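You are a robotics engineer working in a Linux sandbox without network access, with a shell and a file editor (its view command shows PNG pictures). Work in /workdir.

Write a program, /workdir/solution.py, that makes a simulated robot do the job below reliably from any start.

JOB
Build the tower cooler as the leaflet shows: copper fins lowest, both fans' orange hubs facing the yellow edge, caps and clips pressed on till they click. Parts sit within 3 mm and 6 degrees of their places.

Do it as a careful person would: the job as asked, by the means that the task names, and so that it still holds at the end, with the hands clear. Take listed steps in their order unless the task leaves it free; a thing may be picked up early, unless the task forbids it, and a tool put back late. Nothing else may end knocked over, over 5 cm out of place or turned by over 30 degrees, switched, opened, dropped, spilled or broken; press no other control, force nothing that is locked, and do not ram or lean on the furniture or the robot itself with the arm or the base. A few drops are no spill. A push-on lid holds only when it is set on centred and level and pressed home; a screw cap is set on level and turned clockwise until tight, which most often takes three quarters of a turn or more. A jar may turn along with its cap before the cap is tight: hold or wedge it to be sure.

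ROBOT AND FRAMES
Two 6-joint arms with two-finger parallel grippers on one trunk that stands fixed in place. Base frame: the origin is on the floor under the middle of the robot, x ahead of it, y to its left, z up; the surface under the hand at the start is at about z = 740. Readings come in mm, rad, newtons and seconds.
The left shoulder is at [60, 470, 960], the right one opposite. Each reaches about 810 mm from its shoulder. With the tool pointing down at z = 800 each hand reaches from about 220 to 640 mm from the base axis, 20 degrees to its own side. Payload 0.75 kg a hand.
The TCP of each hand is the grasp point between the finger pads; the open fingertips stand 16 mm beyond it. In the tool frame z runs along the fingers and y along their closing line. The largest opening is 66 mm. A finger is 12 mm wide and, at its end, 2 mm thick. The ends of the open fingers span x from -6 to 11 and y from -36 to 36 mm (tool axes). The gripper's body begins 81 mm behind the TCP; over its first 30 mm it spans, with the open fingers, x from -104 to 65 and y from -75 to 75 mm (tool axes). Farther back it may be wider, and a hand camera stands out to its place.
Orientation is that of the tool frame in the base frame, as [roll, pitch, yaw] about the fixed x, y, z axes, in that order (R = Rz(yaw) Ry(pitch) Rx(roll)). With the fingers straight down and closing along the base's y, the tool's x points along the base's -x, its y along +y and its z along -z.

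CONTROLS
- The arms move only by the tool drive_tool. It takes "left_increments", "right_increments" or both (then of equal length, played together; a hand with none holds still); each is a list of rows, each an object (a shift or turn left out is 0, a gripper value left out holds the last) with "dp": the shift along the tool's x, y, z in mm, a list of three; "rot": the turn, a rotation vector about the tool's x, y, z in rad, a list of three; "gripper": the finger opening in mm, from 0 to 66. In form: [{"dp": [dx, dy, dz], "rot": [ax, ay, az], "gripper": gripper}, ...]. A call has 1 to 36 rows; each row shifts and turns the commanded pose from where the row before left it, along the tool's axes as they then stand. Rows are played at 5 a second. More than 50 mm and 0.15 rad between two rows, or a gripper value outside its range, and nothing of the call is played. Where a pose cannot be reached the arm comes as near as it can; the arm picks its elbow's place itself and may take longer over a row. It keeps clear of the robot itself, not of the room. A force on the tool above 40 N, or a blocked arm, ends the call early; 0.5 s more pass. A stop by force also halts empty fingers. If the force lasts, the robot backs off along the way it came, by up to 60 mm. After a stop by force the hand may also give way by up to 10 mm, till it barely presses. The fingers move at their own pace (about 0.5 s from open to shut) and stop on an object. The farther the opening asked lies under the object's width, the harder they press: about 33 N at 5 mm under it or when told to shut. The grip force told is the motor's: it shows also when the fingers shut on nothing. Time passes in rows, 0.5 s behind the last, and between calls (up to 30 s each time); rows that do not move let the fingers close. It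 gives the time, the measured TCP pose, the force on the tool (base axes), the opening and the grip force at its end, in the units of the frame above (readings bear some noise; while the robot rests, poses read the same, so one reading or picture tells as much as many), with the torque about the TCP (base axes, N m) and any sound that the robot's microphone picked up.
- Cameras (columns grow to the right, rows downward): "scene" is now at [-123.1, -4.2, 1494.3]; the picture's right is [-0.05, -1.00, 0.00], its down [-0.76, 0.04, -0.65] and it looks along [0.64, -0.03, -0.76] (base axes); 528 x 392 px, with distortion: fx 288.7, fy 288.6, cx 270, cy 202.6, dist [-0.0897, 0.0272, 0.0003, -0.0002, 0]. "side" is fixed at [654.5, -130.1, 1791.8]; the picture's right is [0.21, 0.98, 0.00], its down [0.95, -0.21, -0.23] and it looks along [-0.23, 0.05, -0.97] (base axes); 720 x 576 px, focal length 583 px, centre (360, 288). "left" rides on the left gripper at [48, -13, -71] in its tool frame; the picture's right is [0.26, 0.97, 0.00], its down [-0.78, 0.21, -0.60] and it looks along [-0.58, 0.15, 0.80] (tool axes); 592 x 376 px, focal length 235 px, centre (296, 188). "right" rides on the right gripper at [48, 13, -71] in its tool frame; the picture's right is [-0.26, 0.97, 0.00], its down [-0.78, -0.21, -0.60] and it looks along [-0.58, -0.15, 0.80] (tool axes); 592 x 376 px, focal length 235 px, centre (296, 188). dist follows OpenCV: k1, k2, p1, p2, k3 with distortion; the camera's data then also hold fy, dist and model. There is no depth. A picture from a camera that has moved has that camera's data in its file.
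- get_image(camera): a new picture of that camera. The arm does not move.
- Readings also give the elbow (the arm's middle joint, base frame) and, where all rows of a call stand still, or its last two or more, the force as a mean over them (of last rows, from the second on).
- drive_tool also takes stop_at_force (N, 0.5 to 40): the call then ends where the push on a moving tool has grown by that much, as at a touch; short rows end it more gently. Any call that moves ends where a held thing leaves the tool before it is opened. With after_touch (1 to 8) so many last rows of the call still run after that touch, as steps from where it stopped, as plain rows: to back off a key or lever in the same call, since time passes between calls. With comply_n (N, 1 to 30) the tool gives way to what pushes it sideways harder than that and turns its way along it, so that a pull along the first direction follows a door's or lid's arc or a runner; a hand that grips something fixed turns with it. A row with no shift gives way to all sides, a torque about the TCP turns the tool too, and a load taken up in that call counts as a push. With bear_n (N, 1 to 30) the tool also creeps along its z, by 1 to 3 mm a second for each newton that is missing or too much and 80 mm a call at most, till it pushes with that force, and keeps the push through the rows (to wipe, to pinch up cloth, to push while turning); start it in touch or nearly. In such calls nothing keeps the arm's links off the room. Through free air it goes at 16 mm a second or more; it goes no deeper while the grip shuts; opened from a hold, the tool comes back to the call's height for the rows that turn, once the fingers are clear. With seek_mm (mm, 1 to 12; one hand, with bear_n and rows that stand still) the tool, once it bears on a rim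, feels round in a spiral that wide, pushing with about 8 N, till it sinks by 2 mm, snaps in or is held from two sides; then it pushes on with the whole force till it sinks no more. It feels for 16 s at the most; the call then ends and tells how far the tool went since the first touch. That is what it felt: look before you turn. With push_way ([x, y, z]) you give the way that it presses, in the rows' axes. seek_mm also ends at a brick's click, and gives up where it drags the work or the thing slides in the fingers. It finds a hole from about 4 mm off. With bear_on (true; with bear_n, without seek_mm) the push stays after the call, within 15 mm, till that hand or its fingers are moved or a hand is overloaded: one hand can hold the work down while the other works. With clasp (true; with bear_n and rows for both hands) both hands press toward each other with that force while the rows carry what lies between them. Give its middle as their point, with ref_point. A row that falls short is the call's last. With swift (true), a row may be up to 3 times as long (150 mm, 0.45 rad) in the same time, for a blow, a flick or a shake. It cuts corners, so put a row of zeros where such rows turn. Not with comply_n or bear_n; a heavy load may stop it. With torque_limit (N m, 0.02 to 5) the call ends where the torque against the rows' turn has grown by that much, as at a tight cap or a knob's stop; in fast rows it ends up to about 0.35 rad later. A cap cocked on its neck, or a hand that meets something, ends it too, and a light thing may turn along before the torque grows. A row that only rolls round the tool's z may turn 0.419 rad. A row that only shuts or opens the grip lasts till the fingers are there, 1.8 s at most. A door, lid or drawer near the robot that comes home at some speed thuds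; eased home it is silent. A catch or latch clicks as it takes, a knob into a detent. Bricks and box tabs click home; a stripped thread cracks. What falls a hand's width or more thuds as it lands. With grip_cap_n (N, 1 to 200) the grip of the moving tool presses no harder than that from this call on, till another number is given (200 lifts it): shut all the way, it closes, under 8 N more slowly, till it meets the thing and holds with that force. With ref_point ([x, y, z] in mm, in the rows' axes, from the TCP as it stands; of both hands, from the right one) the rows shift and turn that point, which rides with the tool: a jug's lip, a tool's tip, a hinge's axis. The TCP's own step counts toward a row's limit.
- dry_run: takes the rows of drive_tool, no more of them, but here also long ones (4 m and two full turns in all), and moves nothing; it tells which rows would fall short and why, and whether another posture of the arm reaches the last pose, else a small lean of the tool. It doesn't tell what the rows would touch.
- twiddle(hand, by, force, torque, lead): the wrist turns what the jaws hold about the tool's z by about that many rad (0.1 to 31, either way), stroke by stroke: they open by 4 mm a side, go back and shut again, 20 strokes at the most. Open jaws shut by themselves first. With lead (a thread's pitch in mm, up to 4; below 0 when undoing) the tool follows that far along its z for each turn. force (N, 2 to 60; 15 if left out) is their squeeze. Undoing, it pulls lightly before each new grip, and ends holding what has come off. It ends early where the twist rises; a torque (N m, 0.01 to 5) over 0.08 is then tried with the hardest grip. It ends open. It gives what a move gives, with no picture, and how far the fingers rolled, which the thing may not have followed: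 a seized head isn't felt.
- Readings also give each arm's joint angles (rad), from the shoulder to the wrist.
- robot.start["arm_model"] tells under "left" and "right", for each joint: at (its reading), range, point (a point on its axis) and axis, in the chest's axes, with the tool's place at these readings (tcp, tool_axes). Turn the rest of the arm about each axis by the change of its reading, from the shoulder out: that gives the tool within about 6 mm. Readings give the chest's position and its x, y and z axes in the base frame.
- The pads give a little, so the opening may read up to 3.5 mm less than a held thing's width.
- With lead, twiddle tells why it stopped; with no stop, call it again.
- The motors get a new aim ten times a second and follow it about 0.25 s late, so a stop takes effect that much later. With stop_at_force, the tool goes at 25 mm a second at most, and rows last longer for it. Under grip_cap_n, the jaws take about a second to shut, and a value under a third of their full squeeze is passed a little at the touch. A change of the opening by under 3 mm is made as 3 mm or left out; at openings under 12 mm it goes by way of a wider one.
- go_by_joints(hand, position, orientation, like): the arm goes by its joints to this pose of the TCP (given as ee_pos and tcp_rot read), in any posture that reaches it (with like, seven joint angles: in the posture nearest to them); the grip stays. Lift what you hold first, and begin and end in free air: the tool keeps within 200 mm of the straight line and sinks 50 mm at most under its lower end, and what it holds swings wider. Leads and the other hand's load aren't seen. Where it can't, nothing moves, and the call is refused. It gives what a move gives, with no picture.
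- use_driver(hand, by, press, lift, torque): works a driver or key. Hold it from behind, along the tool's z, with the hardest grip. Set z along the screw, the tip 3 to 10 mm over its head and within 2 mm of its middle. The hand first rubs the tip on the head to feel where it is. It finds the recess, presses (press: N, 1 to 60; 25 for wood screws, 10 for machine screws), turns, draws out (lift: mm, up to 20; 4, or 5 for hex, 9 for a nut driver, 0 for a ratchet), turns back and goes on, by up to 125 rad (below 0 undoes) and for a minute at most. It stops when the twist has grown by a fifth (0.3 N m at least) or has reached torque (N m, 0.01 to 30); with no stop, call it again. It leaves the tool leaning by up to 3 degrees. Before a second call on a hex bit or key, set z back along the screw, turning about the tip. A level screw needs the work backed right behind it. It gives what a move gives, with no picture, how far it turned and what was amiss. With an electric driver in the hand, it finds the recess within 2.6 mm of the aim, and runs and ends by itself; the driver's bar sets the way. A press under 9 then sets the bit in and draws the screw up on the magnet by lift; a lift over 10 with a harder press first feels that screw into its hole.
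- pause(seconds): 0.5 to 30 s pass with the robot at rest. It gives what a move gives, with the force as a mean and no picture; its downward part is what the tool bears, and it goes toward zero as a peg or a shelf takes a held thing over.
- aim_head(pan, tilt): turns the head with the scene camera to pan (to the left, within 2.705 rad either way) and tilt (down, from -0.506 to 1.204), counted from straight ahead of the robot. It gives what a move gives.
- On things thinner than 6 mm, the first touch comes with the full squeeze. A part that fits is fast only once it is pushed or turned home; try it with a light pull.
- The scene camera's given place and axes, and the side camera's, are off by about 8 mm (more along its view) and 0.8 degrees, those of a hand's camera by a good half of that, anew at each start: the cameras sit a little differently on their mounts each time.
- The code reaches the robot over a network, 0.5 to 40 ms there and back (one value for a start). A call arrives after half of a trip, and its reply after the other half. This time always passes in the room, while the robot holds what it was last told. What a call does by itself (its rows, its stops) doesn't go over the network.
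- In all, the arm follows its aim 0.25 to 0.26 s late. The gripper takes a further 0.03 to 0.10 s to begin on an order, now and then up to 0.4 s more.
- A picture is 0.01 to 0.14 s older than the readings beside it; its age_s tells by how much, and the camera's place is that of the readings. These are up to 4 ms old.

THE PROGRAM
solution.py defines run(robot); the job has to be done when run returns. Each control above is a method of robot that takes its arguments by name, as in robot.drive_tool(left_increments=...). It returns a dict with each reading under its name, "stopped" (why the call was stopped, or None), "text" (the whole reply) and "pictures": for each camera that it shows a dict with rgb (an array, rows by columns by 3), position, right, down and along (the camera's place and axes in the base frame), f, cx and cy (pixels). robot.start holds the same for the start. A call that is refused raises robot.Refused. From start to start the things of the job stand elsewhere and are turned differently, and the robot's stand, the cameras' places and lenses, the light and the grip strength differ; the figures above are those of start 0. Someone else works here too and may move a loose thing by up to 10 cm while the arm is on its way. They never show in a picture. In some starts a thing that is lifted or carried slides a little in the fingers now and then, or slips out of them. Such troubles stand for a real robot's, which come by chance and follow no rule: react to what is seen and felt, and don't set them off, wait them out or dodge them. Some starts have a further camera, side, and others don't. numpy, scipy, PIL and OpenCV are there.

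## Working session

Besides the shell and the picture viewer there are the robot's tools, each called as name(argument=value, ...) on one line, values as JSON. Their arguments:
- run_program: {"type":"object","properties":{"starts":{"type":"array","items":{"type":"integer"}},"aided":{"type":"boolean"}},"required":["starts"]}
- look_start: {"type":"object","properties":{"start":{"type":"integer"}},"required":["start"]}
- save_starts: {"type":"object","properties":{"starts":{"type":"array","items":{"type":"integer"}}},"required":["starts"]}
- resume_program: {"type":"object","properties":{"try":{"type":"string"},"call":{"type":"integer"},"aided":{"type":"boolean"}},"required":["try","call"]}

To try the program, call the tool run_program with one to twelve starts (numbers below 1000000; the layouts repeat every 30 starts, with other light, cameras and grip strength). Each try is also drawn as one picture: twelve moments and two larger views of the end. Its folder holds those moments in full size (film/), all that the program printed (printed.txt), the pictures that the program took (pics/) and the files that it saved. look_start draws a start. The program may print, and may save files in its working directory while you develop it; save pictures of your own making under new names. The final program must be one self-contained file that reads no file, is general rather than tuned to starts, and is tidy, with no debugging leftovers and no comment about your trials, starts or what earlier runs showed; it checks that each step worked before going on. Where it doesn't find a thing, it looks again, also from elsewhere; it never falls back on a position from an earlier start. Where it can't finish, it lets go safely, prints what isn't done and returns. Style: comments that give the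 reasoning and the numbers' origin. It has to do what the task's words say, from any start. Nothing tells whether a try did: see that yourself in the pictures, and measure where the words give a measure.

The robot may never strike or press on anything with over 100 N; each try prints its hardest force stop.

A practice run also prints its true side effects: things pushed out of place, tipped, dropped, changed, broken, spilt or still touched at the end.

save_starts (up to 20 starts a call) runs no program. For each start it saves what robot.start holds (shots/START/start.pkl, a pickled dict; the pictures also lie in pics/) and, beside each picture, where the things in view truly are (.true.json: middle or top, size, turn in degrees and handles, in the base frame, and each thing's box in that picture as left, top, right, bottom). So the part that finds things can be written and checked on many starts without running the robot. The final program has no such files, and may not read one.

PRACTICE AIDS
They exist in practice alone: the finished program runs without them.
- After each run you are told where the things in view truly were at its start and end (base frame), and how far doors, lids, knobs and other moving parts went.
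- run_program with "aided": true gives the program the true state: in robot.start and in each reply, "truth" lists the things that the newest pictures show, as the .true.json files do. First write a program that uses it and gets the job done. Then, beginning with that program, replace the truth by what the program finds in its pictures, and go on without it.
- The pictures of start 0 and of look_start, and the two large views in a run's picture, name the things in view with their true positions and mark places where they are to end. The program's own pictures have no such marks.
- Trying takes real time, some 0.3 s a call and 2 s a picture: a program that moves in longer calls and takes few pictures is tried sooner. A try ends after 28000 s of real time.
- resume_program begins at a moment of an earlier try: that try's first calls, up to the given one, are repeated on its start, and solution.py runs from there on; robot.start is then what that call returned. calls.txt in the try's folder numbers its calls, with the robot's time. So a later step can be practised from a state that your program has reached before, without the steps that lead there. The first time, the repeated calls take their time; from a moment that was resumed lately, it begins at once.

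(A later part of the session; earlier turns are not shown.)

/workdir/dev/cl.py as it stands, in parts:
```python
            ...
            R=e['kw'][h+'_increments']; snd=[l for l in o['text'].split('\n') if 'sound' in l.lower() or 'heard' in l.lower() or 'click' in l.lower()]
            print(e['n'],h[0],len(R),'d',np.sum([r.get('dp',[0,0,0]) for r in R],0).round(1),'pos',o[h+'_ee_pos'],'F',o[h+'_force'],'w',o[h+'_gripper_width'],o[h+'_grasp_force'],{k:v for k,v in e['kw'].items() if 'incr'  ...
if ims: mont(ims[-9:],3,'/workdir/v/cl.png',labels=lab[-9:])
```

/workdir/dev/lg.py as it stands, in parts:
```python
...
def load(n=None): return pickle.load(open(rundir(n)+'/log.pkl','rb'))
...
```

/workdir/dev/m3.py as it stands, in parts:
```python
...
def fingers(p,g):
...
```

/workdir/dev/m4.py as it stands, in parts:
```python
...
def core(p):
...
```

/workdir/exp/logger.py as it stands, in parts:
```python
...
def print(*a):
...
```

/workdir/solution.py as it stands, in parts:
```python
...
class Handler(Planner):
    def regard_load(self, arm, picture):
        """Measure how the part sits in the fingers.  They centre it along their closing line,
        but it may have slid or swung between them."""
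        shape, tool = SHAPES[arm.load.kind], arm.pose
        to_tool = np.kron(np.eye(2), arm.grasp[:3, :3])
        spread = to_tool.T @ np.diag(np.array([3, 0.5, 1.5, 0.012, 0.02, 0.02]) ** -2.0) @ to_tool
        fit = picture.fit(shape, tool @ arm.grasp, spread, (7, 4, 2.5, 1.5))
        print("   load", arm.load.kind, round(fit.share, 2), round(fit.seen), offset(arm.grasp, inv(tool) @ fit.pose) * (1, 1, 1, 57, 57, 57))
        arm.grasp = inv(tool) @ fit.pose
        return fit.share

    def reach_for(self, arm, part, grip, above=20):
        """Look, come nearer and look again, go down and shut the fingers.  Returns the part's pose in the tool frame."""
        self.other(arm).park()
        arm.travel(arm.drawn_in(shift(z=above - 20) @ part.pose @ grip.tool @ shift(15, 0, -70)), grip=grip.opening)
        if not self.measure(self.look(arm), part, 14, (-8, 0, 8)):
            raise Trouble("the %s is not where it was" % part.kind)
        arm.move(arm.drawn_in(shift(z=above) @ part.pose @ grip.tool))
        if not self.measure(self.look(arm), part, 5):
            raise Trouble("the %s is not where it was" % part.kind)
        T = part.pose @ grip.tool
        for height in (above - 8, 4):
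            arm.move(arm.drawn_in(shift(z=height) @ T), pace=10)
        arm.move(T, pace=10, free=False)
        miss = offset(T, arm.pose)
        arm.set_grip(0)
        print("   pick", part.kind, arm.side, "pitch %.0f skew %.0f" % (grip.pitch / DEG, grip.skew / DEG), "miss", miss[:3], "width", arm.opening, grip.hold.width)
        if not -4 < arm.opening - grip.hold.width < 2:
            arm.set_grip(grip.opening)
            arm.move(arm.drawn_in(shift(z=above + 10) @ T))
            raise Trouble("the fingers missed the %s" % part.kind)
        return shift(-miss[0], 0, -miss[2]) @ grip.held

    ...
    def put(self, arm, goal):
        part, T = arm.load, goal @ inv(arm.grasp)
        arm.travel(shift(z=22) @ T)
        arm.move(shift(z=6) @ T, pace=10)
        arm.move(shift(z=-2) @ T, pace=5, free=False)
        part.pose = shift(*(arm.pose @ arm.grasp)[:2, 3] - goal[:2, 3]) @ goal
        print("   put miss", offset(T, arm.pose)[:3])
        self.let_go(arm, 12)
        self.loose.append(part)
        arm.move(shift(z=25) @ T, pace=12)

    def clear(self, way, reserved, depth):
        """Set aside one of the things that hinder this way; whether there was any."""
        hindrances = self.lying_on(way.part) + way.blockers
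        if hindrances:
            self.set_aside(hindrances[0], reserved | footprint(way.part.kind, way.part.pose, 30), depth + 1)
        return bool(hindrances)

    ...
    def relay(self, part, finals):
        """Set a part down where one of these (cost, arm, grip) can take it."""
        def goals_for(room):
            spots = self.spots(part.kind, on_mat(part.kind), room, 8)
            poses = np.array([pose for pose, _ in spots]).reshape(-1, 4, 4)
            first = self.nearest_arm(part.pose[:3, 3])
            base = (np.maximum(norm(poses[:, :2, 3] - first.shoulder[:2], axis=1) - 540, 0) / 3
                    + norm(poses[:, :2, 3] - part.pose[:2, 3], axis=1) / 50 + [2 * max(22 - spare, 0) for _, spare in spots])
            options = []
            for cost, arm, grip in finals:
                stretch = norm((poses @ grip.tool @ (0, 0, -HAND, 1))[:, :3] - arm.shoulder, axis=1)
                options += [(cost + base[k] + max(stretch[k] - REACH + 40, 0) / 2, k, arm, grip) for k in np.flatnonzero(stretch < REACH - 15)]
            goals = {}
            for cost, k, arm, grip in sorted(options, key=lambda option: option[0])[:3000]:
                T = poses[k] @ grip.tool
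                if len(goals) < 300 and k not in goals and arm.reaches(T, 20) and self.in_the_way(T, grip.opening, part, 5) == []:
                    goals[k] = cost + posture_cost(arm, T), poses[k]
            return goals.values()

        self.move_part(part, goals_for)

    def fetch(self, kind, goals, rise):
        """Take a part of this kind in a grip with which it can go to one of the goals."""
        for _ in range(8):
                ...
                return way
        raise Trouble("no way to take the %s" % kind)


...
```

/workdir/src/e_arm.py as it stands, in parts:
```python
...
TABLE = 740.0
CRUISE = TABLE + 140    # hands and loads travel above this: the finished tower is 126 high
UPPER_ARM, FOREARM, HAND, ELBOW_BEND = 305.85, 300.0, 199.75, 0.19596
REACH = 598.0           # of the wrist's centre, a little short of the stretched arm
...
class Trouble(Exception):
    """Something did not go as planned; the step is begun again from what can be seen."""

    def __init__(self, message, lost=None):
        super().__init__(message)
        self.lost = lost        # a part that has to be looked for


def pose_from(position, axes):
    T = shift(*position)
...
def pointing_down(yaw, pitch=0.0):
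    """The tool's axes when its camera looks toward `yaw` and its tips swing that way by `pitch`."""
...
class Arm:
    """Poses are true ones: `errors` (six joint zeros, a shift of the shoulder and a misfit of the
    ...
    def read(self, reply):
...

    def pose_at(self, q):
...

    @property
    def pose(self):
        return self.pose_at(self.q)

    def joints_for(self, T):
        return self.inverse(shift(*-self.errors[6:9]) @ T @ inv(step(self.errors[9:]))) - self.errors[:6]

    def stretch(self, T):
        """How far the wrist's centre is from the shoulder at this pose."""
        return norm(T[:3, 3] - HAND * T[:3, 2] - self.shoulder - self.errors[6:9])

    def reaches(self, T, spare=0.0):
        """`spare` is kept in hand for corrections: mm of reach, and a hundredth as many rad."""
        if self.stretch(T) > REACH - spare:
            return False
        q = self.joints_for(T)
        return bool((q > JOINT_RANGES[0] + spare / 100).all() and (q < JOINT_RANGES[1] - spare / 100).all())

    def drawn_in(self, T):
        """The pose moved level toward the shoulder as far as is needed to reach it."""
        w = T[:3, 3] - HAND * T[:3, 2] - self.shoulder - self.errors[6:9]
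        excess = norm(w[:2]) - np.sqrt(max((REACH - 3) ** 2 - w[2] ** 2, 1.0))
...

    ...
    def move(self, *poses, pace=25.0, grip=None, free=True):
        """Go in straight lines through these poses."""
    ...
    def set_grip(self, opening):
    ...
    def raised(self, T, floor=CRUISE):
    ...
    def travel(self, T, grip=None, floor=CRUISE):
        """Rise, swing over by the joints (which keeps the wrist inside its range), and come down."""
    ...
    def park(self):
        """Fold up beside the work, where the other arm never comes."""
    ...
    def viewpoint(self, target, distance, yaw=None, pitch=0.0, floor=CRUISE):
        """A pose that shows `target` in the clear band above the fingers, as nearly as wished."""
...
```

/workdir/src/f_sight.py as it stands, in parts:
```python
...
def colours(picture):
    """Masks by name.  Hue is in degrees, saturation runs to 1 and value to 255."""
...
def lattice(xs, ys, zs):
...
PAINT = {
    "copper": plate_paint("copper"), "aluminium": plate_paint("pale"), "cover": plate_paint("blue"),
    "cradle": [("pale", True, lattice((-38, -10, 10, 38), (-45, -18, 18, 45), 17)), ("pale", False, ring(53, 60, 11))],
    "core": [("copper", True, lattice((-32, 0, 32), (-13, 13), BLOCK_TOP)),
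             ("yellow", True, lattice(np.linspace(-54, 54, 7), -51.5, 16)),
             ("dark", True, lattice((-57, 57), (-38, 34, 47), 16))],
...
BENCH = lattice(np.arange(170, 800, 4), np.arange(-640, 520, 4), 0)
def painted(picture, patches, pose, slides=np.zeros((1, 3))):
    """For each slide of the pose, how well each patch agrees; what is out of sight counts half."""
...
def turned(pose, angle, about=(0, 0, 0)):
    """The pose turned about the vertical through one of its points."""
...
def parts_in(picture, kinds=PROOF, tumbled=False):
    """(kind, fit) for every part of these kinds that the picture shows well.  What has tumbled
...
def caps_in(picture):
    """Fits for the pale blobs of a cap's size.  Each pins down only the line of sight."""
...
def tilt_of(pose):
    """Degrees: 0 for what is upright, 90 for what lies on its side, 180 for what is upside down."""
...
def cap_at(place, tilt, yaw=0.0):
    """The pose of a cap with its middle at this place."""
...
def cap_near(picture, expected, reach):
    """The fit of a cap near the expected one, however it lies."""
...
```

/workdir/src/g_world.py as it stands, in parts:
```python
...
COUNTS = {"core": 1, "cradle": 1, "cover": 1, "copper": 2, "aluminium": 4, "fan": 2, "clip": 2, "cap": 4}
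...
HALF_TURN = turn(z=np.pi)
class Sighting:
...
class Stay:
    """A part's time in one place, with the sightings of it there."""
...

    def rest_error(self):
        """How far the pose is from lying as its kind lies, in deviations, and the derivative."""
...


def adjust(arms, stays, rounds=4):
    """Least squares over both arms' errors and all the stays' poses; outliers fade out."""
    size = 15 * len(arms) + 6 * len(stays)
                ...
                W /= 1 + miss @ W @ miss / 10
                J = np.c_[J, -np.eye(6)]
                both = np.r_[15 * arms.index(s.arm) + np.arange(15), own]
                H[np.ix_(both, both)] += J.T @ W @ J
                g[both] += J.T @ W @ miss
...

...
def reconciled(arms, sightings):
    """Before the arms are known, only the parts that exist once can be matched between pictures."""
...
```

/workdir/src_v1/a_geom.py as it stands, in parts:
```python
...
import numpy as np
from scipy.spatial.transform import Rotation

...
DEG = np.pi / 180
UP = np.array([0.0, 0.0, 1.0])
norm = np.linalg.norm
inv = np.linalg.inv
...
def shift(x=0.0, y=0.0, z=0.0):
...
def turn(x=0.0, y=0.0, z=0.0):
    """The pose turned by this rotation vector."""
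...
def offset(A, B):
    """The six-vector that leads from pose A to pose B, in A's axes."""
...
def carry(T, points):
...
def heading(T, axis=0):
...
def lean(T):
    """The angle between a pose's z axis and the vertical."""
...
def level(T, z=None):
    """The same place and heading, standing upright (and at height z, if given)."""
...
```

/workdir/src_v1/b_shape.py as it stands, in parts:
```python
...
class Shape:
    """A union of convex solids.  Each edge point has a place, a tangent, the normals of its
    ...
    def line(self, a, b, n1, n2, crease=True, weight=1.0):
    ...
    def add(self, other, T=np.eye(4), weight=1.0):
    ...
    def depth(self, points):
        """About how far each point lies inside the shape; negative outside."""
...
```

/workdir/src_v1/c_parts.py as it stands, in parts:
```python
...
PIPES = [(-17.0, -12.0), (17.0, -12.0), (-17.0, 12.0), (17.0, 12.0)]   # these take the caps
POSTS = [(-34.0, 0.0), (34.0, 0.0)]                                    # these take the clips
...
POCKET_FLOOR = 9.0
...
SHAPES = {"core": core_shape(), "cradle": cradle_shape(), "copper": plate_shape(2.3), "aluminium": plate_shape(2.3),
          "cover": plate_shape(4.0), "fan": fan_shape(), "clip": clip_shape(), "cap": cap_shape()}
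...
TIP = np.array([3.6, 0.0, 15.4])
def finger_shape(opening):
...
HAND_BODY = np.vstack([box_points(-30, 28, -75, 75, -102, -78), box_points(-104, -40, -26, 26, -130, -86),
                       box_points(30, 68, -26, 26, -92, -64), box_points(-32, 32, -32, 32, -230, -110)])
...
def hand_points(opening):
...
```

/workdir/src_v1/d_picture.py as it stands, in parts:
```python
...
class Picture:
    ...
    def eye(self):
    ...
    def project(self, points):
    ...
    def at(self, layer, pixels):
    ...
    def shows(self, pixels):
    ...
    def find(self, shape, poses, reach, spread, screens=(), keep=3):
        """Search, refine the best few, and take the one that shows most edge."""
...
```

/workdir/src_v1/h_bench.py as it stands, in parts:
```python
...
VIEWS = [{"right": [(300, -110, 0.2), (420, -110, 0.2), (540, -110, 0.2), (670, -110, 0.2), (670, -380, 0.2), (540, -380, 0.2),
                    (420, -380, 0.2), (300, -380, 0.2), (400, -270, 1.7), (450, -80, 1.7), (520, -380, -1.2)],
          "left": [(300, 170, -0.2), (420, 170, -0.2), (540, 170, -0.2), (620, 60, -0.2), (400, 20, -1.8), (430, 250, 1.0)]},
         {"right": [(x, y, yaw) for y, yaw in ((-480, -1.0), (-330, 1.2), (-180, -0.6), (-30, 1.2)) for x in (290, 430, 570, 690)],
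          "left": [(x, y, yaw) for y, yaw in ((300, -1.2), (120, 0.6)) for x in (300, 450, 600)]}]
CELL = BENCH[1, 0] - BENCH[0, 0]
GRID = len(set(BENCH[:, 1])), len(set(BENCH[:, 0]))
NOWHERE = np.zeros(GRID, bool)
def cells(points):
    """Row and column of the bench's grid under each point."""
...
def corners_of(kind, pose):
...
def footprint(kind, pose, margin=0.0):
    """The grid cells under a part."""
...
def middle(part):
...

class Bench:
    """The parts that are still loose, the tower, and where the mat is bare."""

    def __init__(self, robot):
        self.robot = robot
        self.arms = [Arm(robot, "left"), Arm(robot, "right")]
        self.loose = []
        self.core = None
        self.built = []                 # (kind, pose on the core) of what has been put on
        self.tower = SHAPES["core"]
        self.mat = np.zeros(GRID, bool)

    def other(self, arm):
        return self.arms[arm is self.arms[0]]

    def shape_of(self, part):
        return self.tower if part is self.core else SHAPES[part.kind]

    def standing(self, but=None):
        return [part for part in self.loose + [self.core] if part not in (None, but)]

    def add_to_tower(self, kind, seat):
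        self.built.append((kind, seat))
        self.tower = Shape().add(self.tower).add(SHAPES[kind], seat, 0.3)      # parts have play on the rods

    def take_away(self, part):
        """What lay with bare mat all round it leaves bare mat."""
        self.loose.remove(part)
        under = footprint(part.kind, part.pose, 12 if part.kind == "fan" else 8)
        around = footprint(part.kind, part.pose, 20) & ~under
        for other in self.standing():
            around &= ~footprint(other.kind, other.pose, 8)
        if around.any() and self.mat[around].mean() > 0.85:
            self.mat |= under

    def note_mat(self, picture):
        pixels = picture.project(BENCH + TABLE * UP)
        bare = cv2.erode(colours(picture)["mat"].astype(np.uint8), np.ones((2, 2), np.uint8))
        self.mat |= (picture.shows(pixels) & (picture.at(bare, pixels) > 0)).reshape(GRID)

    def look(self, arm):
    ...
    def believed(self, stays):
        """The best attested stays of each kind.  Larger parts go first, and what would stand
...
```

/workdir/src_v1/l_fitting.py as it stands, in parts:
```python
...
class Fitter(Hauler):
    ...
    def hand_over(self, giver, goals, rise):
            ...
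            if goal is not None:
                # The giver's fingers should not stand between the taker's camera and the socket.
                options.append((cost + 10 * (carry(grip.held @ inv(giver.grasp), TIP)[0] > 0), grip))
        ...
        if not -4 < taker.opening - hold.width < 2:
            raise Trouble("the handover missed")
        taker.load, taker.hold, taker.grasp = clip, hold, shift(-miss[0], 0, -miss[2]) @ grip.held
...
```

```bash
cd /workdir; python - <<'E'
def sub(f,a,b,n=1):
    s=open(f).read(); assert s.count(a)>=1,(f,a); open(f,'w').write(s.replace(a,b) if n==0 else s.replace(a,b,n))
sub('src/e_arm.py','''

    def __init__(self, message, lost=None):
        super().__init__(message)
        self.lost = lost        # a part that has to be looked for
''','\n')
sub('src/g_world.py','''                J = np.c_[J, -np.eye(6)]
                both = np.r_[15 * arms.index(s.arm) + np.arange(15), own]
''','''                J, both = (np.c_[J, -np.eye(6)], np.r_[15 * arms.index(s.arm) + np.arange(15), own]) if arms else (-np.eye(6), own)
''')
sub('src/g_world.py','''"""Least squares over both arms' errors and all the stays' poses; outliers fade out."""''','''"""Least squares over the stays' poses and the errors of both arms or none; outliers fade out."""''')
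sub('src/g_world.py','''    def rest_error(self):''','''    @property
    def hub(self):
        return sum(s.hub for s in self.sightings)

    @property
    def doubtful(self):
        """It takes two or three sightings to be sure of a part, and a sight of a fan's face."""
        return self.evidence < 0.6 or (self.kind == "fan" and abs(self.hub) < 0.3)

    def settle(self):
        """Round the pose off to the way that the part must be lying."""
        if self.hub < 0:
            self.pose = self.pose @ HALF_TURN
        above = self.pose[2, 3] - TABLE
        if self.kind == "cap" and above < 12.5:       # on the mat, or on something 8 mm thick
            self.pose = level(self.pose, TABLE + 8 * (above > 4.3))
        elif self.kind not in ("cap", "clip") and not self.flat and lean(self.pose) < 3 * DEG:
            self.height = min((TABLE, self.height), key=lambda z: abs(z - self.pose[2, 3]))
            self.flat = abs(self.height - self.pose[2, 3]) < 4

    def rest_error(self):''')
s=open('src/h_bench.py').read()
s=s[:s.index('class Bench:')]+'''class Bench:
    """The parts that are still loose, the tower, and where the mat is bare."""

    def __init__(self, robot):
        self.arms = [Arm(robot, "left"), Arm(robot, "right")]
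        self.loose = []
        self.lost = []                  # parts that are not where they were
        self.core = None
        self.sited = False              # whether the core stands where it is to be built on
        self.built = []                 # (kind, pose on the core) of what has been put on
        self.tower = SHAPES["core"]
        self.mat = np.zeros(GRID, bool)

    def other(self, arm):
        return self.arms[arm is self.arms[0]]

    def shape_of(self, part):
        return self.tower if part is self.core else SHAPES[part.kind]

    def standing(self, but=None):
        return [part for part in self.loose + [self.core] if part not in (None, but)]

    def add_to_tower(self, kind, seat):
        """The more play a part has on the tower, the less its edges say about where the rods are."""
        self.built.append((kind, seat))
        self.tower = Shape().add(self.tower).add(SHAPES[kind], seat, {"cap": 1.0, "cover": 0.5, "cradle": 0.5}.get(kind, 0.1))

    def take_away(self, part):
        """What lay with bare mat all round it leaves bare mat."""
        self.loose.remove(part)
        under = footprint(part.kind, part.pose, 12 if part.kind == "fan" else 8)
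        around = footprint(part.kind, part.pose, 20) & ~under
        for other in self.standing():
            around &= ~footprint(other.kind, other.pose, 8)
        if around.any() and self.mat[around].mean() > 0.85:
            self.mat |= under

    def lose(self, part):
        """Note that a part has to be looked for; returns the trouble to be raised."""
        if part in self.loose:
            self.take_away(part)
        self.lost.append(part)
        return Trouble("the %s is not where it was" % part.kind)

    def note_mat(self, picture):
        pixels = picture.project(BENCH + TABLE * UP)
        bare = cv2.erode(colours(picture)["mat"].astype(np.uint8), np.ones((2, 2), np.uint8))
        self.mat |= (picture.shows(pixels) & (picture.at(bare, pixels) > 0)).reshape(GRID)

    def look(self, arm):
        picture = arm.look()
        self.note_mat(picture)
        return picture

    def view(self, arm, target, distance, yaw=None):
        """A picture of a place, or None if the arm cannot get one."""
        pose = arm.viewpoint(np.asarray(target, float), distance, yaw)
        if pose is not None and arm.load is None:
            self.other(arm).park()
            arm.travel(pose, grip=0)
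            return arm.look()

    def nearest_arm(self, place):
        return min(self.arms, key=lambda arm: (arm.load is not None, norm(place - arm.shoulder)))

    def closer_views(self, part, k):
        """Two views from either side of a part; the larger k, the more from the side."""
        place = middle(part)
        return [(self.nearest_arm(place), place + side * 50 * part.pose[:3, 1], 260, side * (0.4 + 0.5 * k)) for side in (-1, 1)]

    def wide_views(self, views):
        return [(arm, (x, y, TABLE), 370, yaw) for arm in self.arms[::-1] for x, y, yaw in views[arm.side]]

    # ---- finding everything
    def survey(self):
        """Look over the whole bench, and again closely at whatever stays doubtful."""
        pictures, sightings = [], []

        def take(views):
            for picture in filter(None, (self.view(*view) for view in views)):
                pictures.append(picture)
                sightings.extend(Sighting(picture, kind, fit) for kind, fit in parts_in(picture) + caps_in(picture))
            return believed(reconciled(self.arms, sightings))

        for views in VIEWS:
            parts = take(self.wide_views(views))
            for k in range(3):
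                closer = [view for part in parts if part.doubtful for view in self.closer_views(part, k)]
                parts = take(closer) if closer else parts
            if len(parts) == sum(COUNTS.values()) and not any(part.doubtful for part in parts):
                break
        for picture in pictures:
            picture.camera = picture.arm.pose_at(picture.q) @ picture.arm.mount
            self.note_mat(picture)
        for part in parts:
            print("   survey", part.kind, part.pose[:3, 3], round(lean(part.pose) / DEG), round(part.evidence, 2), round(part.hub, 2))
            part.settle()
        # What has not been seen is searched for one by one, beginning in the middle of the bench.
        self.lost = [Stay(kind, shift(450, -100, TABLE)) for kind in COUNTS for _ in range(COUNTS[kind] - sum(p.kind == kind for p in parts))]
        self.core = next(part for part in parts + self.lost if part.kind == "core")
        self.loose = [part for part in parts if part is not self.core]

    # ---- finding one part again
    def strays(self, picture, part):
        """Sightings of this part's kind that no known part accounts for."""
        kind, others = part.kind, self.standing(part)

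        def unknown(fit):
            place = corners_of(kind, fit.pose).mean(0)
            return not any(norm(corners_of(kind, p.pose).mean(0) - place) < 14 if p.kind == kind else
                           self.shape_of(p).depth(carry(inv(p.pose), place[None]))[0] > 0 for p in others)

        if kind == "cap":       # a sighting does not tell its height, so the known caps are blanked out
            for pose in [p.pose for p in others if p.kind == kind] + [self.core.pose @ seat for k, seat in self.built if k == kind]:
                picture.blind |= picture.outline(SHAPES[kind], pose, 2)
            fits = [fit for _, fit in caps_in(picture)]
        else:
            fits = ([fit for _, fit in parts_in(picture, [kind]) if unknown(fit)]
                    or [fit for _, fit in parts_in(picture, [kind], True) if unknown(fit)])
        return [Sighting(picture, kind, fit) for fit in fits]

    def examine(self, part, sighting):
        """Whether further views bear out this sighting of a lost part; if so it gets its new pose."""
        stay = Stay(part.kind, sighting.pose, [sighting])
        stay.flat = False
        for k in range(3):
            for picture in filter(None, (self.view(*view) for view in self.closer_views(stay, k))):
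                misses = [(norm(picture.project(s.pose[:3, 3]) - picture.project(stay.pose[:3, 3])), s) for s in self.strays(picture, part)]
                stay.sightings += [s for miss, s in sorted(misses, key=lambda item: item[0])[:1] if miss < 25]
                adjust([], [stay])
            print("   examine", part.kind, stay.pose[:3, 3], round(lean(stay.pose) / DEG), len(stay.sightings), round(stay.evidence, 2))
            if len(stay.sightings) <= k + 1:
                return False
            if not stay.doubtful:
                break
        stay.settle()
        part.pose, part.height, part.flat, part.failed = stay.pose, stay.height, stay.flat, []
        return True

    def find_again(self, part, everywhere=True):
        """Look for a lost part, first around its last place; whether it was found."""
        last, tried = part.pose[:3, 3] * (1, 1, 0) + TABLE * UP, []
        views = [(self.nearest_arm(last), last, 340, yaw) for yaw in (None, 1.0, -1.0)]
        views += [view for more in VIEWS if everywhere for view in self.wide_views(more)]
        for picture in filter(None, (self.view(*view) for view in views)):
            self.note_mat(picture)
            if part is self.core and self.built:        # its colours are covered up by now
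                if self.measure(picture, part, 110, range(-40, 41, 10), least=0.6):
                    return True
                continue
            for sighting in self.strays(picture, part):
                if sum(norm(sighting.pose[:2, 3] - place) < 20 for place in tried) < 2:
                    tried.append(sighting.pose[:2, 3])
                    if self.examine(part, sighting):
                        self.loose += [part] * (part is not self.core)
                        return True
        return False

    # ---- finding one part exactly
    def measure(self, picture, part, reach, turns=(0,), screens=(), least=0.5):
        """Update a part's pose from a picture, if at least this share of its edges is found."""
        screens = list(screens) + [(self.shape_of(p), p.pose) for p in self.standing(part) if norm(p.pose[:3, 3] - part.pose[:3, 3]) < 160]
        if part.kind == "cap":
            fit = cap_near(picture, part.pose, reach)
        else:
            start, spread = ((level(part.pose, part.height), (10, 10, 1.5, 0.004, 0.004, 0.1)) if part.flat else
                             (part.pose, (4, 6, 6, 0.06, 0.04, 0.08)))
            fit = picture.find(self.shape_of(part), [turned(start, a * DEG) for a in turns], reach, spread, screens)
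        print("   measure", part.kind, round(fit.share, 2), round(fit.seen), offset(part.pose, fit.pose) * (1, 1, 1, 57, 57, 57),
              "" if part.kind == "cap" else painted(picture, PAINT[part.kind], fit.pose)[:, 0])
        if fit.share > least:
            part.pose = fit.pose
        return fit.share > least
'''
s=s.replace('''class Bench:''','''def believed(stays):
    """The best attested stays of each kind.  Larger parts go first, and what would stand
    inside one of them is some detail of it."""
    chosen = []
    for kind, count in COUNTS.items():
        taken = np.zeros(GRID, bool)
        for part in chosen:
            if part.kind != "cover" or kind == "fan":
                taken |= footprint(part.kind, part.pose, 20 if kind == "fan" and part.kind in ("copper", "aluminium") else 0)
        candidates = [s for s in stays if s.kind == kind and (kind == "clip" or not taken[cells(middle(s))])]
        chosen += sorted(candidates, key=lambda s: -s.evidence)[:count]
    return chosen


class Bench:''')
open('src/h_bench.py','w').write(s)
E
cat > src/i_plan.py <<'E'


# ======================================================================================
# Planning: which hand takes a part, and how.  An upright tool is best.  Swinging the tips
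# outward (pitch) gains up to 150 mm of reach; a grip askew turns the part as the fingers shut.
# ======================================================================================
WIDEST = 66.0
TIP_HALF_WIDTH = 5.0
GENTLE = (0, 8, 15, 22, -10, -20)                       # degrees of pitch for putting a part on
ANY_PITCH = GENTLE + (29, 35, 40, 45, 50, 55, -30, -40)
STEEP = (45, 40, -40)                                   # the most that keeps the hand's body off the mat
Way = collections.namedtuple("Way", "cost part arm grip goal blockers")


class Hold:
    """A place to pinch a part: a frame with the fingertips at its origin, the closing line along
    y and the hand along z.  Only a `true` hold is good enough for putting the part on."""

    def __init__(self, frame, width, cost=0.0, skews=(0,), true=False, spare=14.0, beyond=0.0, circular=False):
        self.frame, self.width, self.cost, self.skews, self.true = frame, width, cost, skews, true
        self.spare = spare          # how much wider the fingers open
        self.beyond = beyond        # how far pitched tips pass the place
        self.circular = circular    # whether every skew is as good as none


OVER_BAR = Hold(shift(z=17.5) @ turn(z=90 * DEG), 10, true=True)      # a clip from above


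def holds(part):
    askew, lying = (0, 12, -12, 24, -24, 34, -34), turn(y=-90 * DEG)
    if part.kind == "core":     # low down, or a pull would tip it: the copper block, a tab, a pair of rods or one rod
        found = [Hold(shift(x, 0, 21), 39, abs(x) / 3, spare=16) for x in (0, 12, -12, 28, -28)]
        found += [Hold(shift(x, 0, 17.5), 23.6, 20, spare=16) for x in (-53, 53)]
        found += [Hold(shift(0, y, 36) @ turn(z=90 * DEG), 40, 12, spare=10, beyond=5) for y in (-12, 12)]
        return found + [Hold(shift(x, y, 34) @ turn(z=np.arctan2(y, x) + a * DEG), 6, 25, spare=9, beyond=5)
                        for x, y in PIPES + POSTS for a in (-70, -50, -25, 0, 25, 50, 70)]
    if part.kind == "fan":
        return [Hold(shift(x, 0, 70), 25, abs(x), askew + (46, -46), x == 0, 20) for x in (0, 15, -15, 28, -28)]
    if part.kind == "cap":
        if tilt_of(part.pose) == 90:
            return [Hold(shift(4.8, 0, 6) @ lying, 12, beyond=1.5)]
        upright = tilt_of(part.pose) == 0
        return [Hold(shift(z=4) if upright else shift(z=8.3) @ turn(y=np.pi), 12, 0, range(-90, 90, 15), upright, circular=True)]
    if part.kind == "clip":
        if tilt_of(part.pose) == 0:
            return [OVER_BAR]
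        across = lying @ turn(z=90 * DEG)       # the bar beside the socket, the bar with the socket, or the socket
        return ([Hold(shift(3, y, 19.35) @ across, 9.3, 5 + abs(abs(y) - 33), askew + (46, -46), True) for y in (-33, 33, -27, 27, -39, 39)]
                + [Hold(shift(3, 0, 12) @ across, 24, 0, askew[:3]), Hold(shift(3, 0, 6) @ lying, 12, 25, askew[:5])])
    floor = POCKET_FLOOR if part.kind == "cradle" else 0.0
    found = [Hold(shift(x, 0, floor + 2), 44.1, abs(x), askew, abs(x) < 20) for x in (0, 12, -12, 27, -27)]
    if part.kind == "cradle":   # or one of its walls
        found += [Hold(shift(0, y, floor + 3), 3, 45, askew + (46, -46)) for y in (-49.5, 49.5)]
        found += [Hold(shift(x, y, floor + 3) @ turn(z=90 * DEG), 3.6, 55, askew[:3]) for x in (-42.3, 42.3) for y in (-35, 35)]
    return found


class Grip:
    """A hold with a turn of the hand.  `tool` is the hand's pose in the part's frame as the
    fingers shut, and `held` the part's pose in the tool frame afterwards."""

    def __init__(self, hold, flip, pitch=0.0, skew=0.0):
        self.hold, self.pitch, self.skew = hold, pitch, 0.0 if hold.circular else skew
        frame = hold.frame @ shift(hold.beyond * np.sign(pitch) * np.cos(flip), 0, TIP_HALF_WIDTH * abs(np.sin(pitch)))
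        self.tool = frame @ pointing_down(flip + skew, pitch) @ shift(*-TIP)
        self.held = inv(frame @ pointing_down(flip, pitch) @ shift(*-TIP))
        self.opening = min(WIDEST, hold.width / np.cos(self.skew) + 2 * TIP_HALF_WIDTH * abs(np.tan(self.skew)) + hold.spare)


def grips(part, pitches, true):
    """(cost, grip), cheapest first."""
    options = [(hold.cost + abs(pitch) * (1 + (pitch < 0) / 4) + 1.5 * abs(skew) * (not hold.circular), hold, flip, pitch, skew)
               for hold in holds(part) if hold.true or not true
               for skew in hold.skews if hold.circular or not true or abs(skew) <= 12
               for flip in (0, np.pi) for pitch in pitches]
    options.sort(key=lambda option: option[0])
    return ((cost, Grip(hold, flip, pitch * DEG, skew * DEG)) for cost, hold, flip, pitch, skew in options)


def posture_cost(arm, T):
    """A stretched arm or a wrist near its stops leaves little room for corrections."""
    q = arm.joints_for(T)
    return max(0.0, arm.stretch(T) - REACH + 25) / 3 + 2 * abs(q[5]) + 10 * max(0.0, abs(q[5]) - 2.3) + 3 * abs(q[3])


def can_work(arm, T, rise):
    """Whether the hand gets to a pose and straight up from it."""
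    return arm.reaches(T, 6) and arm.reaches(shift(z=rise) @ T, 4) and abs(arm.joints_for(T)[5] - arm.joints_for(shift(z=rise) @ T)[5]) < 1


def on_mat(kind, tilt):
    """How a part rests on the mat, upright or with this tilt."""
    if kind == "cap":
        return cap_at((0, 0, TABLE + 6), tilt)
    return shift(z=TABLE + 7.7) @ turn(y=96 * DEG) if kind == "clip" and tilt else shift(z=TABLE)


def ground_points(kind, pose):
    """Points about 12 mm apart under a part that lies square to the axes."""
    corners = corners_of(kind, pose)
    return lattice(*(np.linspace(a, b, int((b - a) / 12) + 2) for a, b in zip(corners.min(0)[:2], corners.max(0)[:2])), 0)


def lies_on(upper, lower):
    """Whether lifting one part would disturb another.  Between two that only touch, a small
    or a higher one counts as the upper."""
    def rank(part):
        return part.kind in ("cap", "clip"), middle(part)[2]

    if "core" in (upper.kind, lower.kind) or norm(upper.pose[:3, 3] - lower.pose[:3, 3]) > 130 or rank(upper) <= rank(lower):
        return False
    points = carry(upper.pose, SHAPES[upper.kind].edges[:, :3])
    return any(SHAPES[lower.kind].depth(carry(inv(lower.pose), points - rise * UP)).max() > 0 for rise in (4, 10, 20))


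class Planner(Bench):
    def in_the_way(self, T, opening, but=None, margin=2.0, under=()):
        """The parts that the hand would touch on coming down to pose T; None if it would touch the
        bench, or if its body would come low over things that are not known."""
        points, body = carry(T, hand_points(opening)), carry(T, HAND_BODY)
        unknown = ~self.mat[cells(body[body[:, 2] < TABLE + 26])]
        if points[:, 2].min() < TABLE - 1.5 or body[:, 2].min() < TABLE + 9 or unknown.sum() > 0.1 * len(unknown):
            return None
        touched = []
        for part in self.standing(but):
            near = points[(norm(points[:, :2] - part.pose[:2, 3], axis=1) < 95) & (points[:, 2] < CRUISE)]
            near = np.vstack([near + rise * UP for rise in (0, 5, 12)])
            if len(near) and self.shape_of(part).depth(carry(inv(part.pose), near)).max() > (1.0 if part in under else -margin):
                touched.append(part)
        return touched

    def lying_on(self, part):
        return [p for p in self.loose if p is not part and lies_on(p, part)]

    def picks(self, arm, part, pitches=ANY_PITCH, true=False, limit=14):
        """The arm's cheapest ways to take a part: (cost, grip, parts to clear away first)."""
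        found, shape = [], self.shape_of(part)
        if norm(part.pose[:2, 3] - arm.shoulder[:2]) > REACH + HAND:
            return found
        under = [p for p in self.loose if p is not part and lies_on(part, p)] + [self.core] * (part.pose[2, 3] > TABLE + 20)
        for cost, grip in grips(part, pitches, true):
            T = part.pose @ grip.tool
            if not can_work(arm, T, 25) or shape.depth(carry(grip.tool, hand_points(grip.opening))).max() > -1.0:
                continue
            blockers = self.in_the_way(T, grip.opening, part, under=under)
            if blockers is not None and not set(blockers) & {self.core, *under}:
                failures = sum(norm(offset(tool, grip.tool) * (1, 1, 1, 20, 20, 20)) < 8 for tool in part.failed)
                found.append((cost + posture_cost(arm, T) + 80 * len(blockers) + 25 * failures, grip, blockers))
                if sum(not blockers for _, _, blockers in found) >= limit:
                    break
        return sorted(found, key=lambda pick: pick[0])

    def best_goal(self, arm, held, width, goals, rise, part=None, bound=np.inf):
        """Of the goals (cost, pose), cheapest first, the best for a part held this way: (cost, pose)."""
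        best, tool = (bound, None), inv(held)
        for cost, goal in goals:
            T = goal @ tool
            if cost >= best[0]:
                break
            if T[2, 2] < -0.55 and can_work(arm, T, rise) and cost + posture_cost(arm, T) < best[0]:
                if self.in_the_way(T, width + 6, part, 0.3) == []:
                    best = cost + posture_cost(arm, T), goal
        return best

    def plan(self, part, goals, rise, pitches=ANY_PITCH, true=False):
        """The cheapest way to bring a part to one of the goals, or None."""
        best, way = np.inf, None
        for arm in self.arms:
            for cost, grip, blockers in self.picks(arm, part, pitches, true, 40 if true else 14):
                more, goal = self.best_goal(arm, grip.held, grip.hold.width, goals, rise, part, best - cost)
                if goal is not None:
                    best, way = cost + more, Way(cost + more, part, arm, grip, goal, blockers)
        return way

    # ---- room on the mat
    def room(self, but=(), reserved=NOWHERE):
        """For each cell, the distance to the nearest thing, if the parts in `but` were gone."""
        bare = self.mat.copy()
        for part in but:
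            bare |= footprint(part.kind, part.pose, 12 if part.kind in ("fan", "core") else 8)
        for part in self.standing():
            if part not in but:
                bare &= ~footprint(part.kind, part.pose, 12 if part.kind in ("fan", "core") else 0)
        return CELL * cv2.distanceTransform((bare & ~reserved).astype(np.uint8), cv2.DIST_L2, 5)

    def spots(self, part, rest, reserved=NOWHERE):
        """All (cost, pose) at which a part can rest on bare mat; it is better with room around it, and near by."""
        outline, room, found = ground_points(part.kind, rest), self.room(reserved=reserved), []
        places = lattice(np.arange(270, 620, 10), np.arange(-450, 300, 10), 0)
        for yaw in np.arange(0, 360, 20) * DEG:
            spare, pose = room[cells(places[:, None] + carry(turn(z=yaw), outline))].min(1), turn(z=yaw) @ rest
            costs = 2 * np.maximum(22 - spare, 0) + norm(places[:, :2] - part.pose[:2, 3], axis=1) / 50
            found += [(cost, shift(*place) @ pose) for cost, place in zip(costs[spare >= 8], places[spare >= 8])]
        return found

    def handy_spots(self, part, rest, reserved=NOWHERE, arm=None):
        """The best of those spots that an upright hand (the right one, if none is named) reaches easily."""
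        shoulder = (arm or self.arms[1]).shoulder[:2]
        spots = [(cost + max(norm(pose[:2, 3] - shoulder) - 500, 0) / 3, pose) for cost, pose in self.spots(part, rest, reserved)]
        return sorted(spots, key=lambda spot: spot[0])[:900]

    def relay_spots(self, part, finals):
        """The best spots at which one of these (cost, arm, grip) can take a part."""
        spots = self.spots(part, on_mat(part.kind, tilt_of(part.pose)))
        poses = np.array([pose for _, pose in spots]).reshape(-1, 4, 4)
        first = self.nearest_arm(part.pose[:3, 3])
        base = np.maximum(norm(poses[:, :2, 3] - first.shoulder[:2], axis=1) - 540, 0) / 3 + [cost for cost, _ in spots]
        options, goals = [], {}
        for cost, arm, grip in finals:
            stretch = norm((poses @ grip.tool @ (0, 0, -HAND, 1))[:, :3] - arm.shoulder, axis=1)
            options += [(cost + base[k] + max(stretch[k] - REACH + 40, 0) / 2, k, arm, grip) for k in np.flatnonzero(stretch < REACH - 15)]
        for cost, k, arm, grip in sorted(options, key=lambda option: option[0])[:3000]:
            T = poses[k] @ grip.tool
            if len(goals) < 300 and k not in goals and arm.reaches(T, 20) and self.in_the_way(T, grip.opening, part, 5) == []:
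                goals[k] = cost + posture_cost(arm, T), poses[k]
        return sorted(goals.values(), key=lambda goal: goal[0])
E
cat > src/j_skills.py <<'E'


# ======================================================================================
# Handling: taking a part, setting it down, and getting it into a hand that can put it on.
# ======================================================================================
class Handler(Planner):
    def regard_load(self, arm):
        """Measure how the part sits in the fingers.  They centre it along their closing line,
        but it may have slid between them or swung about that line."""
        kind, picture, tool = arm.load.kind, self.look(arm), arm.pose
        R, lever = arm.grasp[:3, :3], arm.grasp[:3, 3] - TIP
        at_tips = np.block([[R, np.cross(np.eye(3), lever) @ R], [np.zeros((3, 3)), R]])
        spread = (3, 0.3, 0.6, 0.012, 0.03, 0.02) if kind == "cap" else (3, 0.5, 1.5, 0.012, 0.04, 0.02)
        prior = at_tips.T @ np.diag(np.array(spread) ** -2.0) @ at_tips
        fit = picture.fit(SHAPES[kind], tool @ arm.grasp, prior, (7, 4, 2.5, 1.5))
        print("   load", kind, round(fit.share, 2), round(fit.seen), offset(arm.grasp, inv(tool) @ fit.pose) * (1, 1, 1, 57, 57, 57))
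        if fit.share < 0.62:
            for x, z, swing in lattice((-6, 0, 6), (0, 4), (-24, -12, 0, 12, 24)):
                start = tool @ shift(*TIP + (x, 0, z)) @ turn(y=swing * DEG) @ shift(*-TIP) @ arm.grasp
                other = picture.fit(SHAPES[kind], start, prior, (7, 4, 2.5, 1.5))
                if other.share > fit.share + 0.03 and other.seen > 0.6 * fit.seen:
                    fit = other
            print("   LOAD", kind, round(fit.share, 2), round(fit.seen), offset(arm.grasp, inv(tool) @ fit.pose) * (1, 1, 1, 57, 57, 57))
        if fit.share < 0.42:
            raise Trouble("the %s sits oddly in the fingers" % kind)
        arm.grasp, arm.picture = inv(tool) @ fit.pose, picture
        return picture

    def reach_for(self, arm, part, grip, above=20):
        """Look, come nearer and look again, go down and shut the fingers.  Returns the part's pose in the tool frame."""
        planned, place = part.pose, middle(part)
        self.other(arm).park()
        arm.travel(arm.drawn_in(shift(z=above - 20) @ part.pose @ grip.tool @ shift(15, 0, -70)), grip=grip.opening)
        if not self.measure(self.look(arm), part, 14, (-8, 0, 8)):
            raise self.lose(part)
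        if part.kind == "cap":      # from this far, its place is sure but not how it lies
            part.pose = shift(*middle(part) - place) @ planned
        arm.move(arm.drawn_in(shift(z=above) @ part.pose @ grip.tool))
        if not self.measure(self.look(arm), part, 5):
            raise self.lose(part)
        if part.kind == "cap" and part.pose[:3, 2] @ planned[:3, 2] < 0.97:
            raise Trouble("the cap lies otherwise than it seemed")
        T = part.pose @ grip.tool
        part.failed.append(grip.tool)
        for height in (above - 8, 4):
            arm.move(arm.drawn_in(shift(z=height) @ T), pace=10)
        arm.move(T, pace=10, free=False)
        if (arm.pose - T)[2, 3] > 1.5:
            arm.move(shift(z=-1) @ T, pace=10, free=False)
        if (arm.pose - T)[2, 3] > 3.5:
            raise Trouble("the fingers met something beside the %s" % part.kind)
        miss = offset(T, arm.pose)
        arm.set_grip(0)
        print("   pick", part.kind, arm.side, "pitch %.0f skew %.0f" % (grip.pitch / DEG, grip.skew / DEG), "miss", miss[:3], "width", arm.opening, grip.hold.width, arm.reply[arm.side + "_grasp_force"])
        # The pads give, so the opening reads up to 3.5 mm less than the width.
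        if not max(grip.hold.width - 4, 0.8) < arm.opening < grip.hold.width + 2:
            if part.kind == "cap" and arm.opening < 1:      # it stands lower than it seemed
                part.pose = shift(z=TABLE + 6 - middle(part)[2]) @ part.pose
            arm.set_grip(grip.opening)
            raise Trouble("the fingers missed the %s" % part.kind)
        part.failed.pop()
        return shift(-miss[0], 0, -miss[2]) @ grip.held

    def pick(self, arm, part, grip):
        arm.grasp = self.reach_for(arm, part, grip)
        arm.load, arm.hold = part, grip.hold
        self.take_away(part)
        arm.move(arm.drawn_in(shift(z=25) @ arm.pose), pace=8)
        self.regard_load(arm)

    def let_go(self, arm, spare):
        arm.load = None
        arm.set_grip(min(WIDEST, arm.hold.width + spare))

    def put(self, arm, goal):
        """Set the load down on the mat and see that it lies there."""
        part = arm.load
        self.other(arm).park()
        arm.travel(shift(z=22) @ goal @ inv(arm.grasp))
        self.regard_load(arm)
        T = goal @ inv(arm.grasp)
        arm.move(shift(z=6) @ T, pace=10)
        arm.move(shift(z=-2) @ T, pace=5, free=False)
        miss = (arm.pose @ arm.grasp - goal)[:3, 3]
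        print("   put miss", miss)
        if miss[2] > 4:
            self.mat &= ~footprint(part.kind, goal, 12)
            raise Trouble("something lies where the %s was to go" % part.kind)
        part.pose, part.height, part.flat, part.failed = shift(*miss[:2]) @ goal, TABLE, part.kind not in ("cap", "clip"), []
        if part.kind == "cap":
            part.pose = cap_at((*middle(part)[:2], TABLE + 6), tilt_of(goal), heading(goal, 1) - np.pi / 2)
        self.loose.append(part)
        self.let_go(arm, 12)
        arm.move(shift(z=22) @ T, pace=12)
        if not self.measure(self.look(arm), part, 8, (-6, 0, 6)):
            raise self.lose(part)

    def clear(self, way, reserved=NOWHERE, depth=0):
        """Set aside one of the things that hinder this way; whether there was any."""
        hindrances = self.lying_on(way.part) + way.blockers
        if hindrances:
            self.set_aside(hindrances[0], reserved | footprint(way.part.kind, way.part.pose, 30), depth + 1)
        return bool(hindrances)

    def move_part(self, part, find_goals, pitches=ANY_PITCH, reserved=NOWHERE, depth=0):
        """Take a part to the best of the places that find_goals() lists; whether there was a way."""
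        for _ in range(5 if depth < 4 else 0):
            way = self.plan(part, find_goals(), 25, pitches)
            if way is None:
                break
            if not self.clear(way, reserved, depth):
                self.pick(way.arm, part, way.grip)
                self.put(way.arm, way.goal)
                return True
        return False

    def set_aside(self, part, reserved, depth=0):
        """Move a part to a free place outside the reserved cells."""
        rest = on_mat(part.kind, tilt_of(part.pose))
        if not any(self.move_part(part, lambda: self.handy_spots(part, rest, reserved, arm), ANY_PITCH, reserved, depth) for arm in self.arms[::-1]):
            raise Trouble("no way to set the %s aside" % part.kind)

    def relay(self, part, finals):
        """Set a part down where one of these (cost, arm, grip) can take it."""
        finals = sorted((final for final in finals if final[0] < np.inf), key=lambda final: final[0])[:12]
        if not finals or not self.move_part(part, lambda: self.relay_spots(part, finals)):
            raise Trouble("no way to bring the %s within reach" % part.kind)

    def turn_cap(self, cap):
        """Give a cap a quarter turn toward upright: take it with the hand leaning one way, and set it
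        down with the hand leaning the other way.  It rocks the last 10 degrees by itself."""
        def find_goals():
            tilt = tilt_of(cap.pose) - 90
            rests = [shift(z=1) @ on_mat("cap", tilt + 10)] + [shift(z=1) @ on_mat("cap", -tilt - 10)]
            return sorted((spot for rest in rests for spot in self.handy_spots(cap, rest)), key=lambda spot: spot[0])

        if not self.move_part(cap, find_goals, STEEP):
            self.relay(cap, [(cost, self.arms[1], grip) for cost, grip in grips(cap, STEEP[:1], False)])

    def fetch(self, kind, goals, rise):
        """Take a part of this kind in a grip with which it can go to one of the goals: (arm, goal)."""
        for _ in range(10):
            parts = sorted((part for part in self.loose if part.kind == kind), key=lambda part: norm(part.pose[:3, 3] - self.core.pose[:3, 3]))
            upright = [part for part in parts if tilt_of(part.pose) == 0]
            ways = [way for way in (self.plan(part, goals, rise, GENTLE, True) for part in upright) if way]
            if ways:
                way = min(ways, key=lambda way: way.cost + 80 * len(self.lying_on(way.part)))
                if not self.clear(way):
                    self.pick(way.arm, way.part, way.grip)
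                    return way.arm, way.goal
            elif upright:
                self.relay(upright[0], [(cost + self.best_goal(arm, grip.held, grip.hold.width, goals, rise)[0], arm, grip)
                                        for cost, grip in grips(upright[0], GENTLE, True) if not grip.skew for arm in self.arms])
            elif kind == "cap":
                self.turn_cap(parts[0])
            else:
                taken = self.fetch_lying_clip(parts, goals, rise)
                if taken:
                    return taken
        raise Trouble("no way to take the %s" % kind)

    # ---- turning a clip upright between the two hands
    def fetch_lying_clip(self, clips, goals, rise):
        """Returns (arm, goal), or None after a step that only prepares the way."""
        def last_leg(taker):
            options = [(abs(pitch) + self.best_goal(taker, grip.held, OVER_BAR.width, goals, rise)[0], grip)
                       for pitch in GENTLE for grip in (Grip(OVER_BAR, flip, pitch * DEG) for flip in (0, np.pi))]
            return sorted((option for option in options if option[0] < np.inf), key=lambda option: option[0])[:3]

        onward = {giver: last_leg(self.other(giver)) for giver in self.arms}
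        givers = [giver for giver in self.arms if onward[giver]]
        ways = [Way(cost + onward[giver][0][0] + 80 * len(self.lying_on(clip)), clip, giver, grip, None, blockers)
                for giver in givers for clip in clips for cost, grip, blockers in self.picks(giver, clip, GENTLE, True)]
        for way in sorted(ways, key=lambda way: way.cost)[:8]:
            _, pose, grip = self.meeting(way.arm, way.grip.held, onward[way.arm])
            if pose is not None:
                if self.clear(way):
                    return None
                self.pick(way.arm, way.part, way.grip)
                self.hand_over(way.arm, pose, grip)
                taker = self.other(way.arm)
                return taker, self.best_goal(taker, grip.held, OVER_BAR.width, goals, rise)[1]
        return self.relay(clips[0], [(cost + onward[giver][0][0], giver, grip) for giver in givers
                                     for cost, grip in grips(clips[0], GENTLE[:1], True) if not grip.skew])

    def meeting(self, giver, held, options):
        """Where the other hand can take the clip over with one of these (cost, grip): (cost, the clip's pose, grip)."""
        taker, best = self.other(giver), (np.inf, None, None)
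        giving = carry(inv(held), hand_points(22))
        for cost, grip in options:
            if cKDTree(giving).query(carry(grip.tool, hand_points(grip.opening)))[0].min() < 9:
                continue
            # The giver's fingers should not stand between the taker's camera and the socket.
            cost += 10 * (carry(grip.held @ inv(held), TIP)[0] > 0)
            for yaw, roll, _ in lattice(np.arange(0, 360, 20), (35, 45, 55), 0):
                axes = turn(z=yaw * DEG) @ turn(y=roll * DEG)
                # Each hand keeps to its own side.
                if (axes @ (inv(held) - grip.tool))[1, 2] * np.sign(giver.shoulder[1]) < -1.1:
                    for place in lattice((330, 380, 430), (-80, 0, 80), TABLE + 210):
                        pose = shift(*place) @ axes
                        T, U = pose @ inv(held), pose @ grip.tool
                        if giver.reaches(T, 25) and taker.reaches(U, 25):
                            total = cost + posture_cost(giver, T) + posture_cost(taker, U) + abs(roll - 45) / 5 + abs(place[1]) / 40
                            best = min(best, (total, pose, grip), key=lambda item: item[0])
        return best

    def hand_over(self, giver, pose, grip):
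        """One hand holds the clip out, turned by half a right angle, and the other takes it from
        the side that is to be its top."""
        taker, clip = self.other(giver), giver.load
        print("   meeting", giver.side, pose[:3, 3], heading(pose) / DEG, lean(pose) / DEG)
        giver.travel(pose @ inv(giver.grasp))
        self.regard_load(giver)
        pose = giver.pose @ giver.grasp
        taker.travel(pose @ grip.tool @ shift(z=-70), grip=grip.opening)
        for back in (35, 12):
            taker.move(pose @ grip.tool @ shift(z=-back), pace=15)
            fit = taker.look().fit(SHAPES["clip"], pose, (3, 3, 3, 0.03, 0.03, 0.03), (10, 6, 4, 2.5, 1.5), [(finger_shape(giver.opening), giver.pose)])
            print("   sees", round(fit.share, 2), round(fit.seen), offset(pose, fit.pose) * (1, 1, 1, 57, 57, 57))
            if fit.share > 0.45:
                pose = fit.pose
        T = pose @ grip.tool
        for back in (7, 3, 0):
            taker.move(T @ shift(z=-back), pace=8)
        miss = offset(T, taker.pose)
        taker.set_grip(0)
        print("   took", miss * (1, 1, 1, 57, 57, 57), taker.opening)
        if not -4 < taker.opening - grip.hold.width < 2:
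            taker.set_grip(grip.opening)
            raise Trouble("the handover missed")
        taker.load, taker.hold, taker.grasp = clip, grip.hold, shift(-miss[0], 0, -miss[2]) @ grip.held
        self.let_go(giver, 12)
        giver.move(giver.pose @ shift(z=-60), pace=15)
        giver.park()
        self.regard_load(taker)
E
sed -i 's/^from scipy.spatial.transform import Rotation/from scipy.spatial import cKDTree\nfrom scipy.spatial.transform import Rotation/' src/a_geom.py
```

```text
(no output)
```

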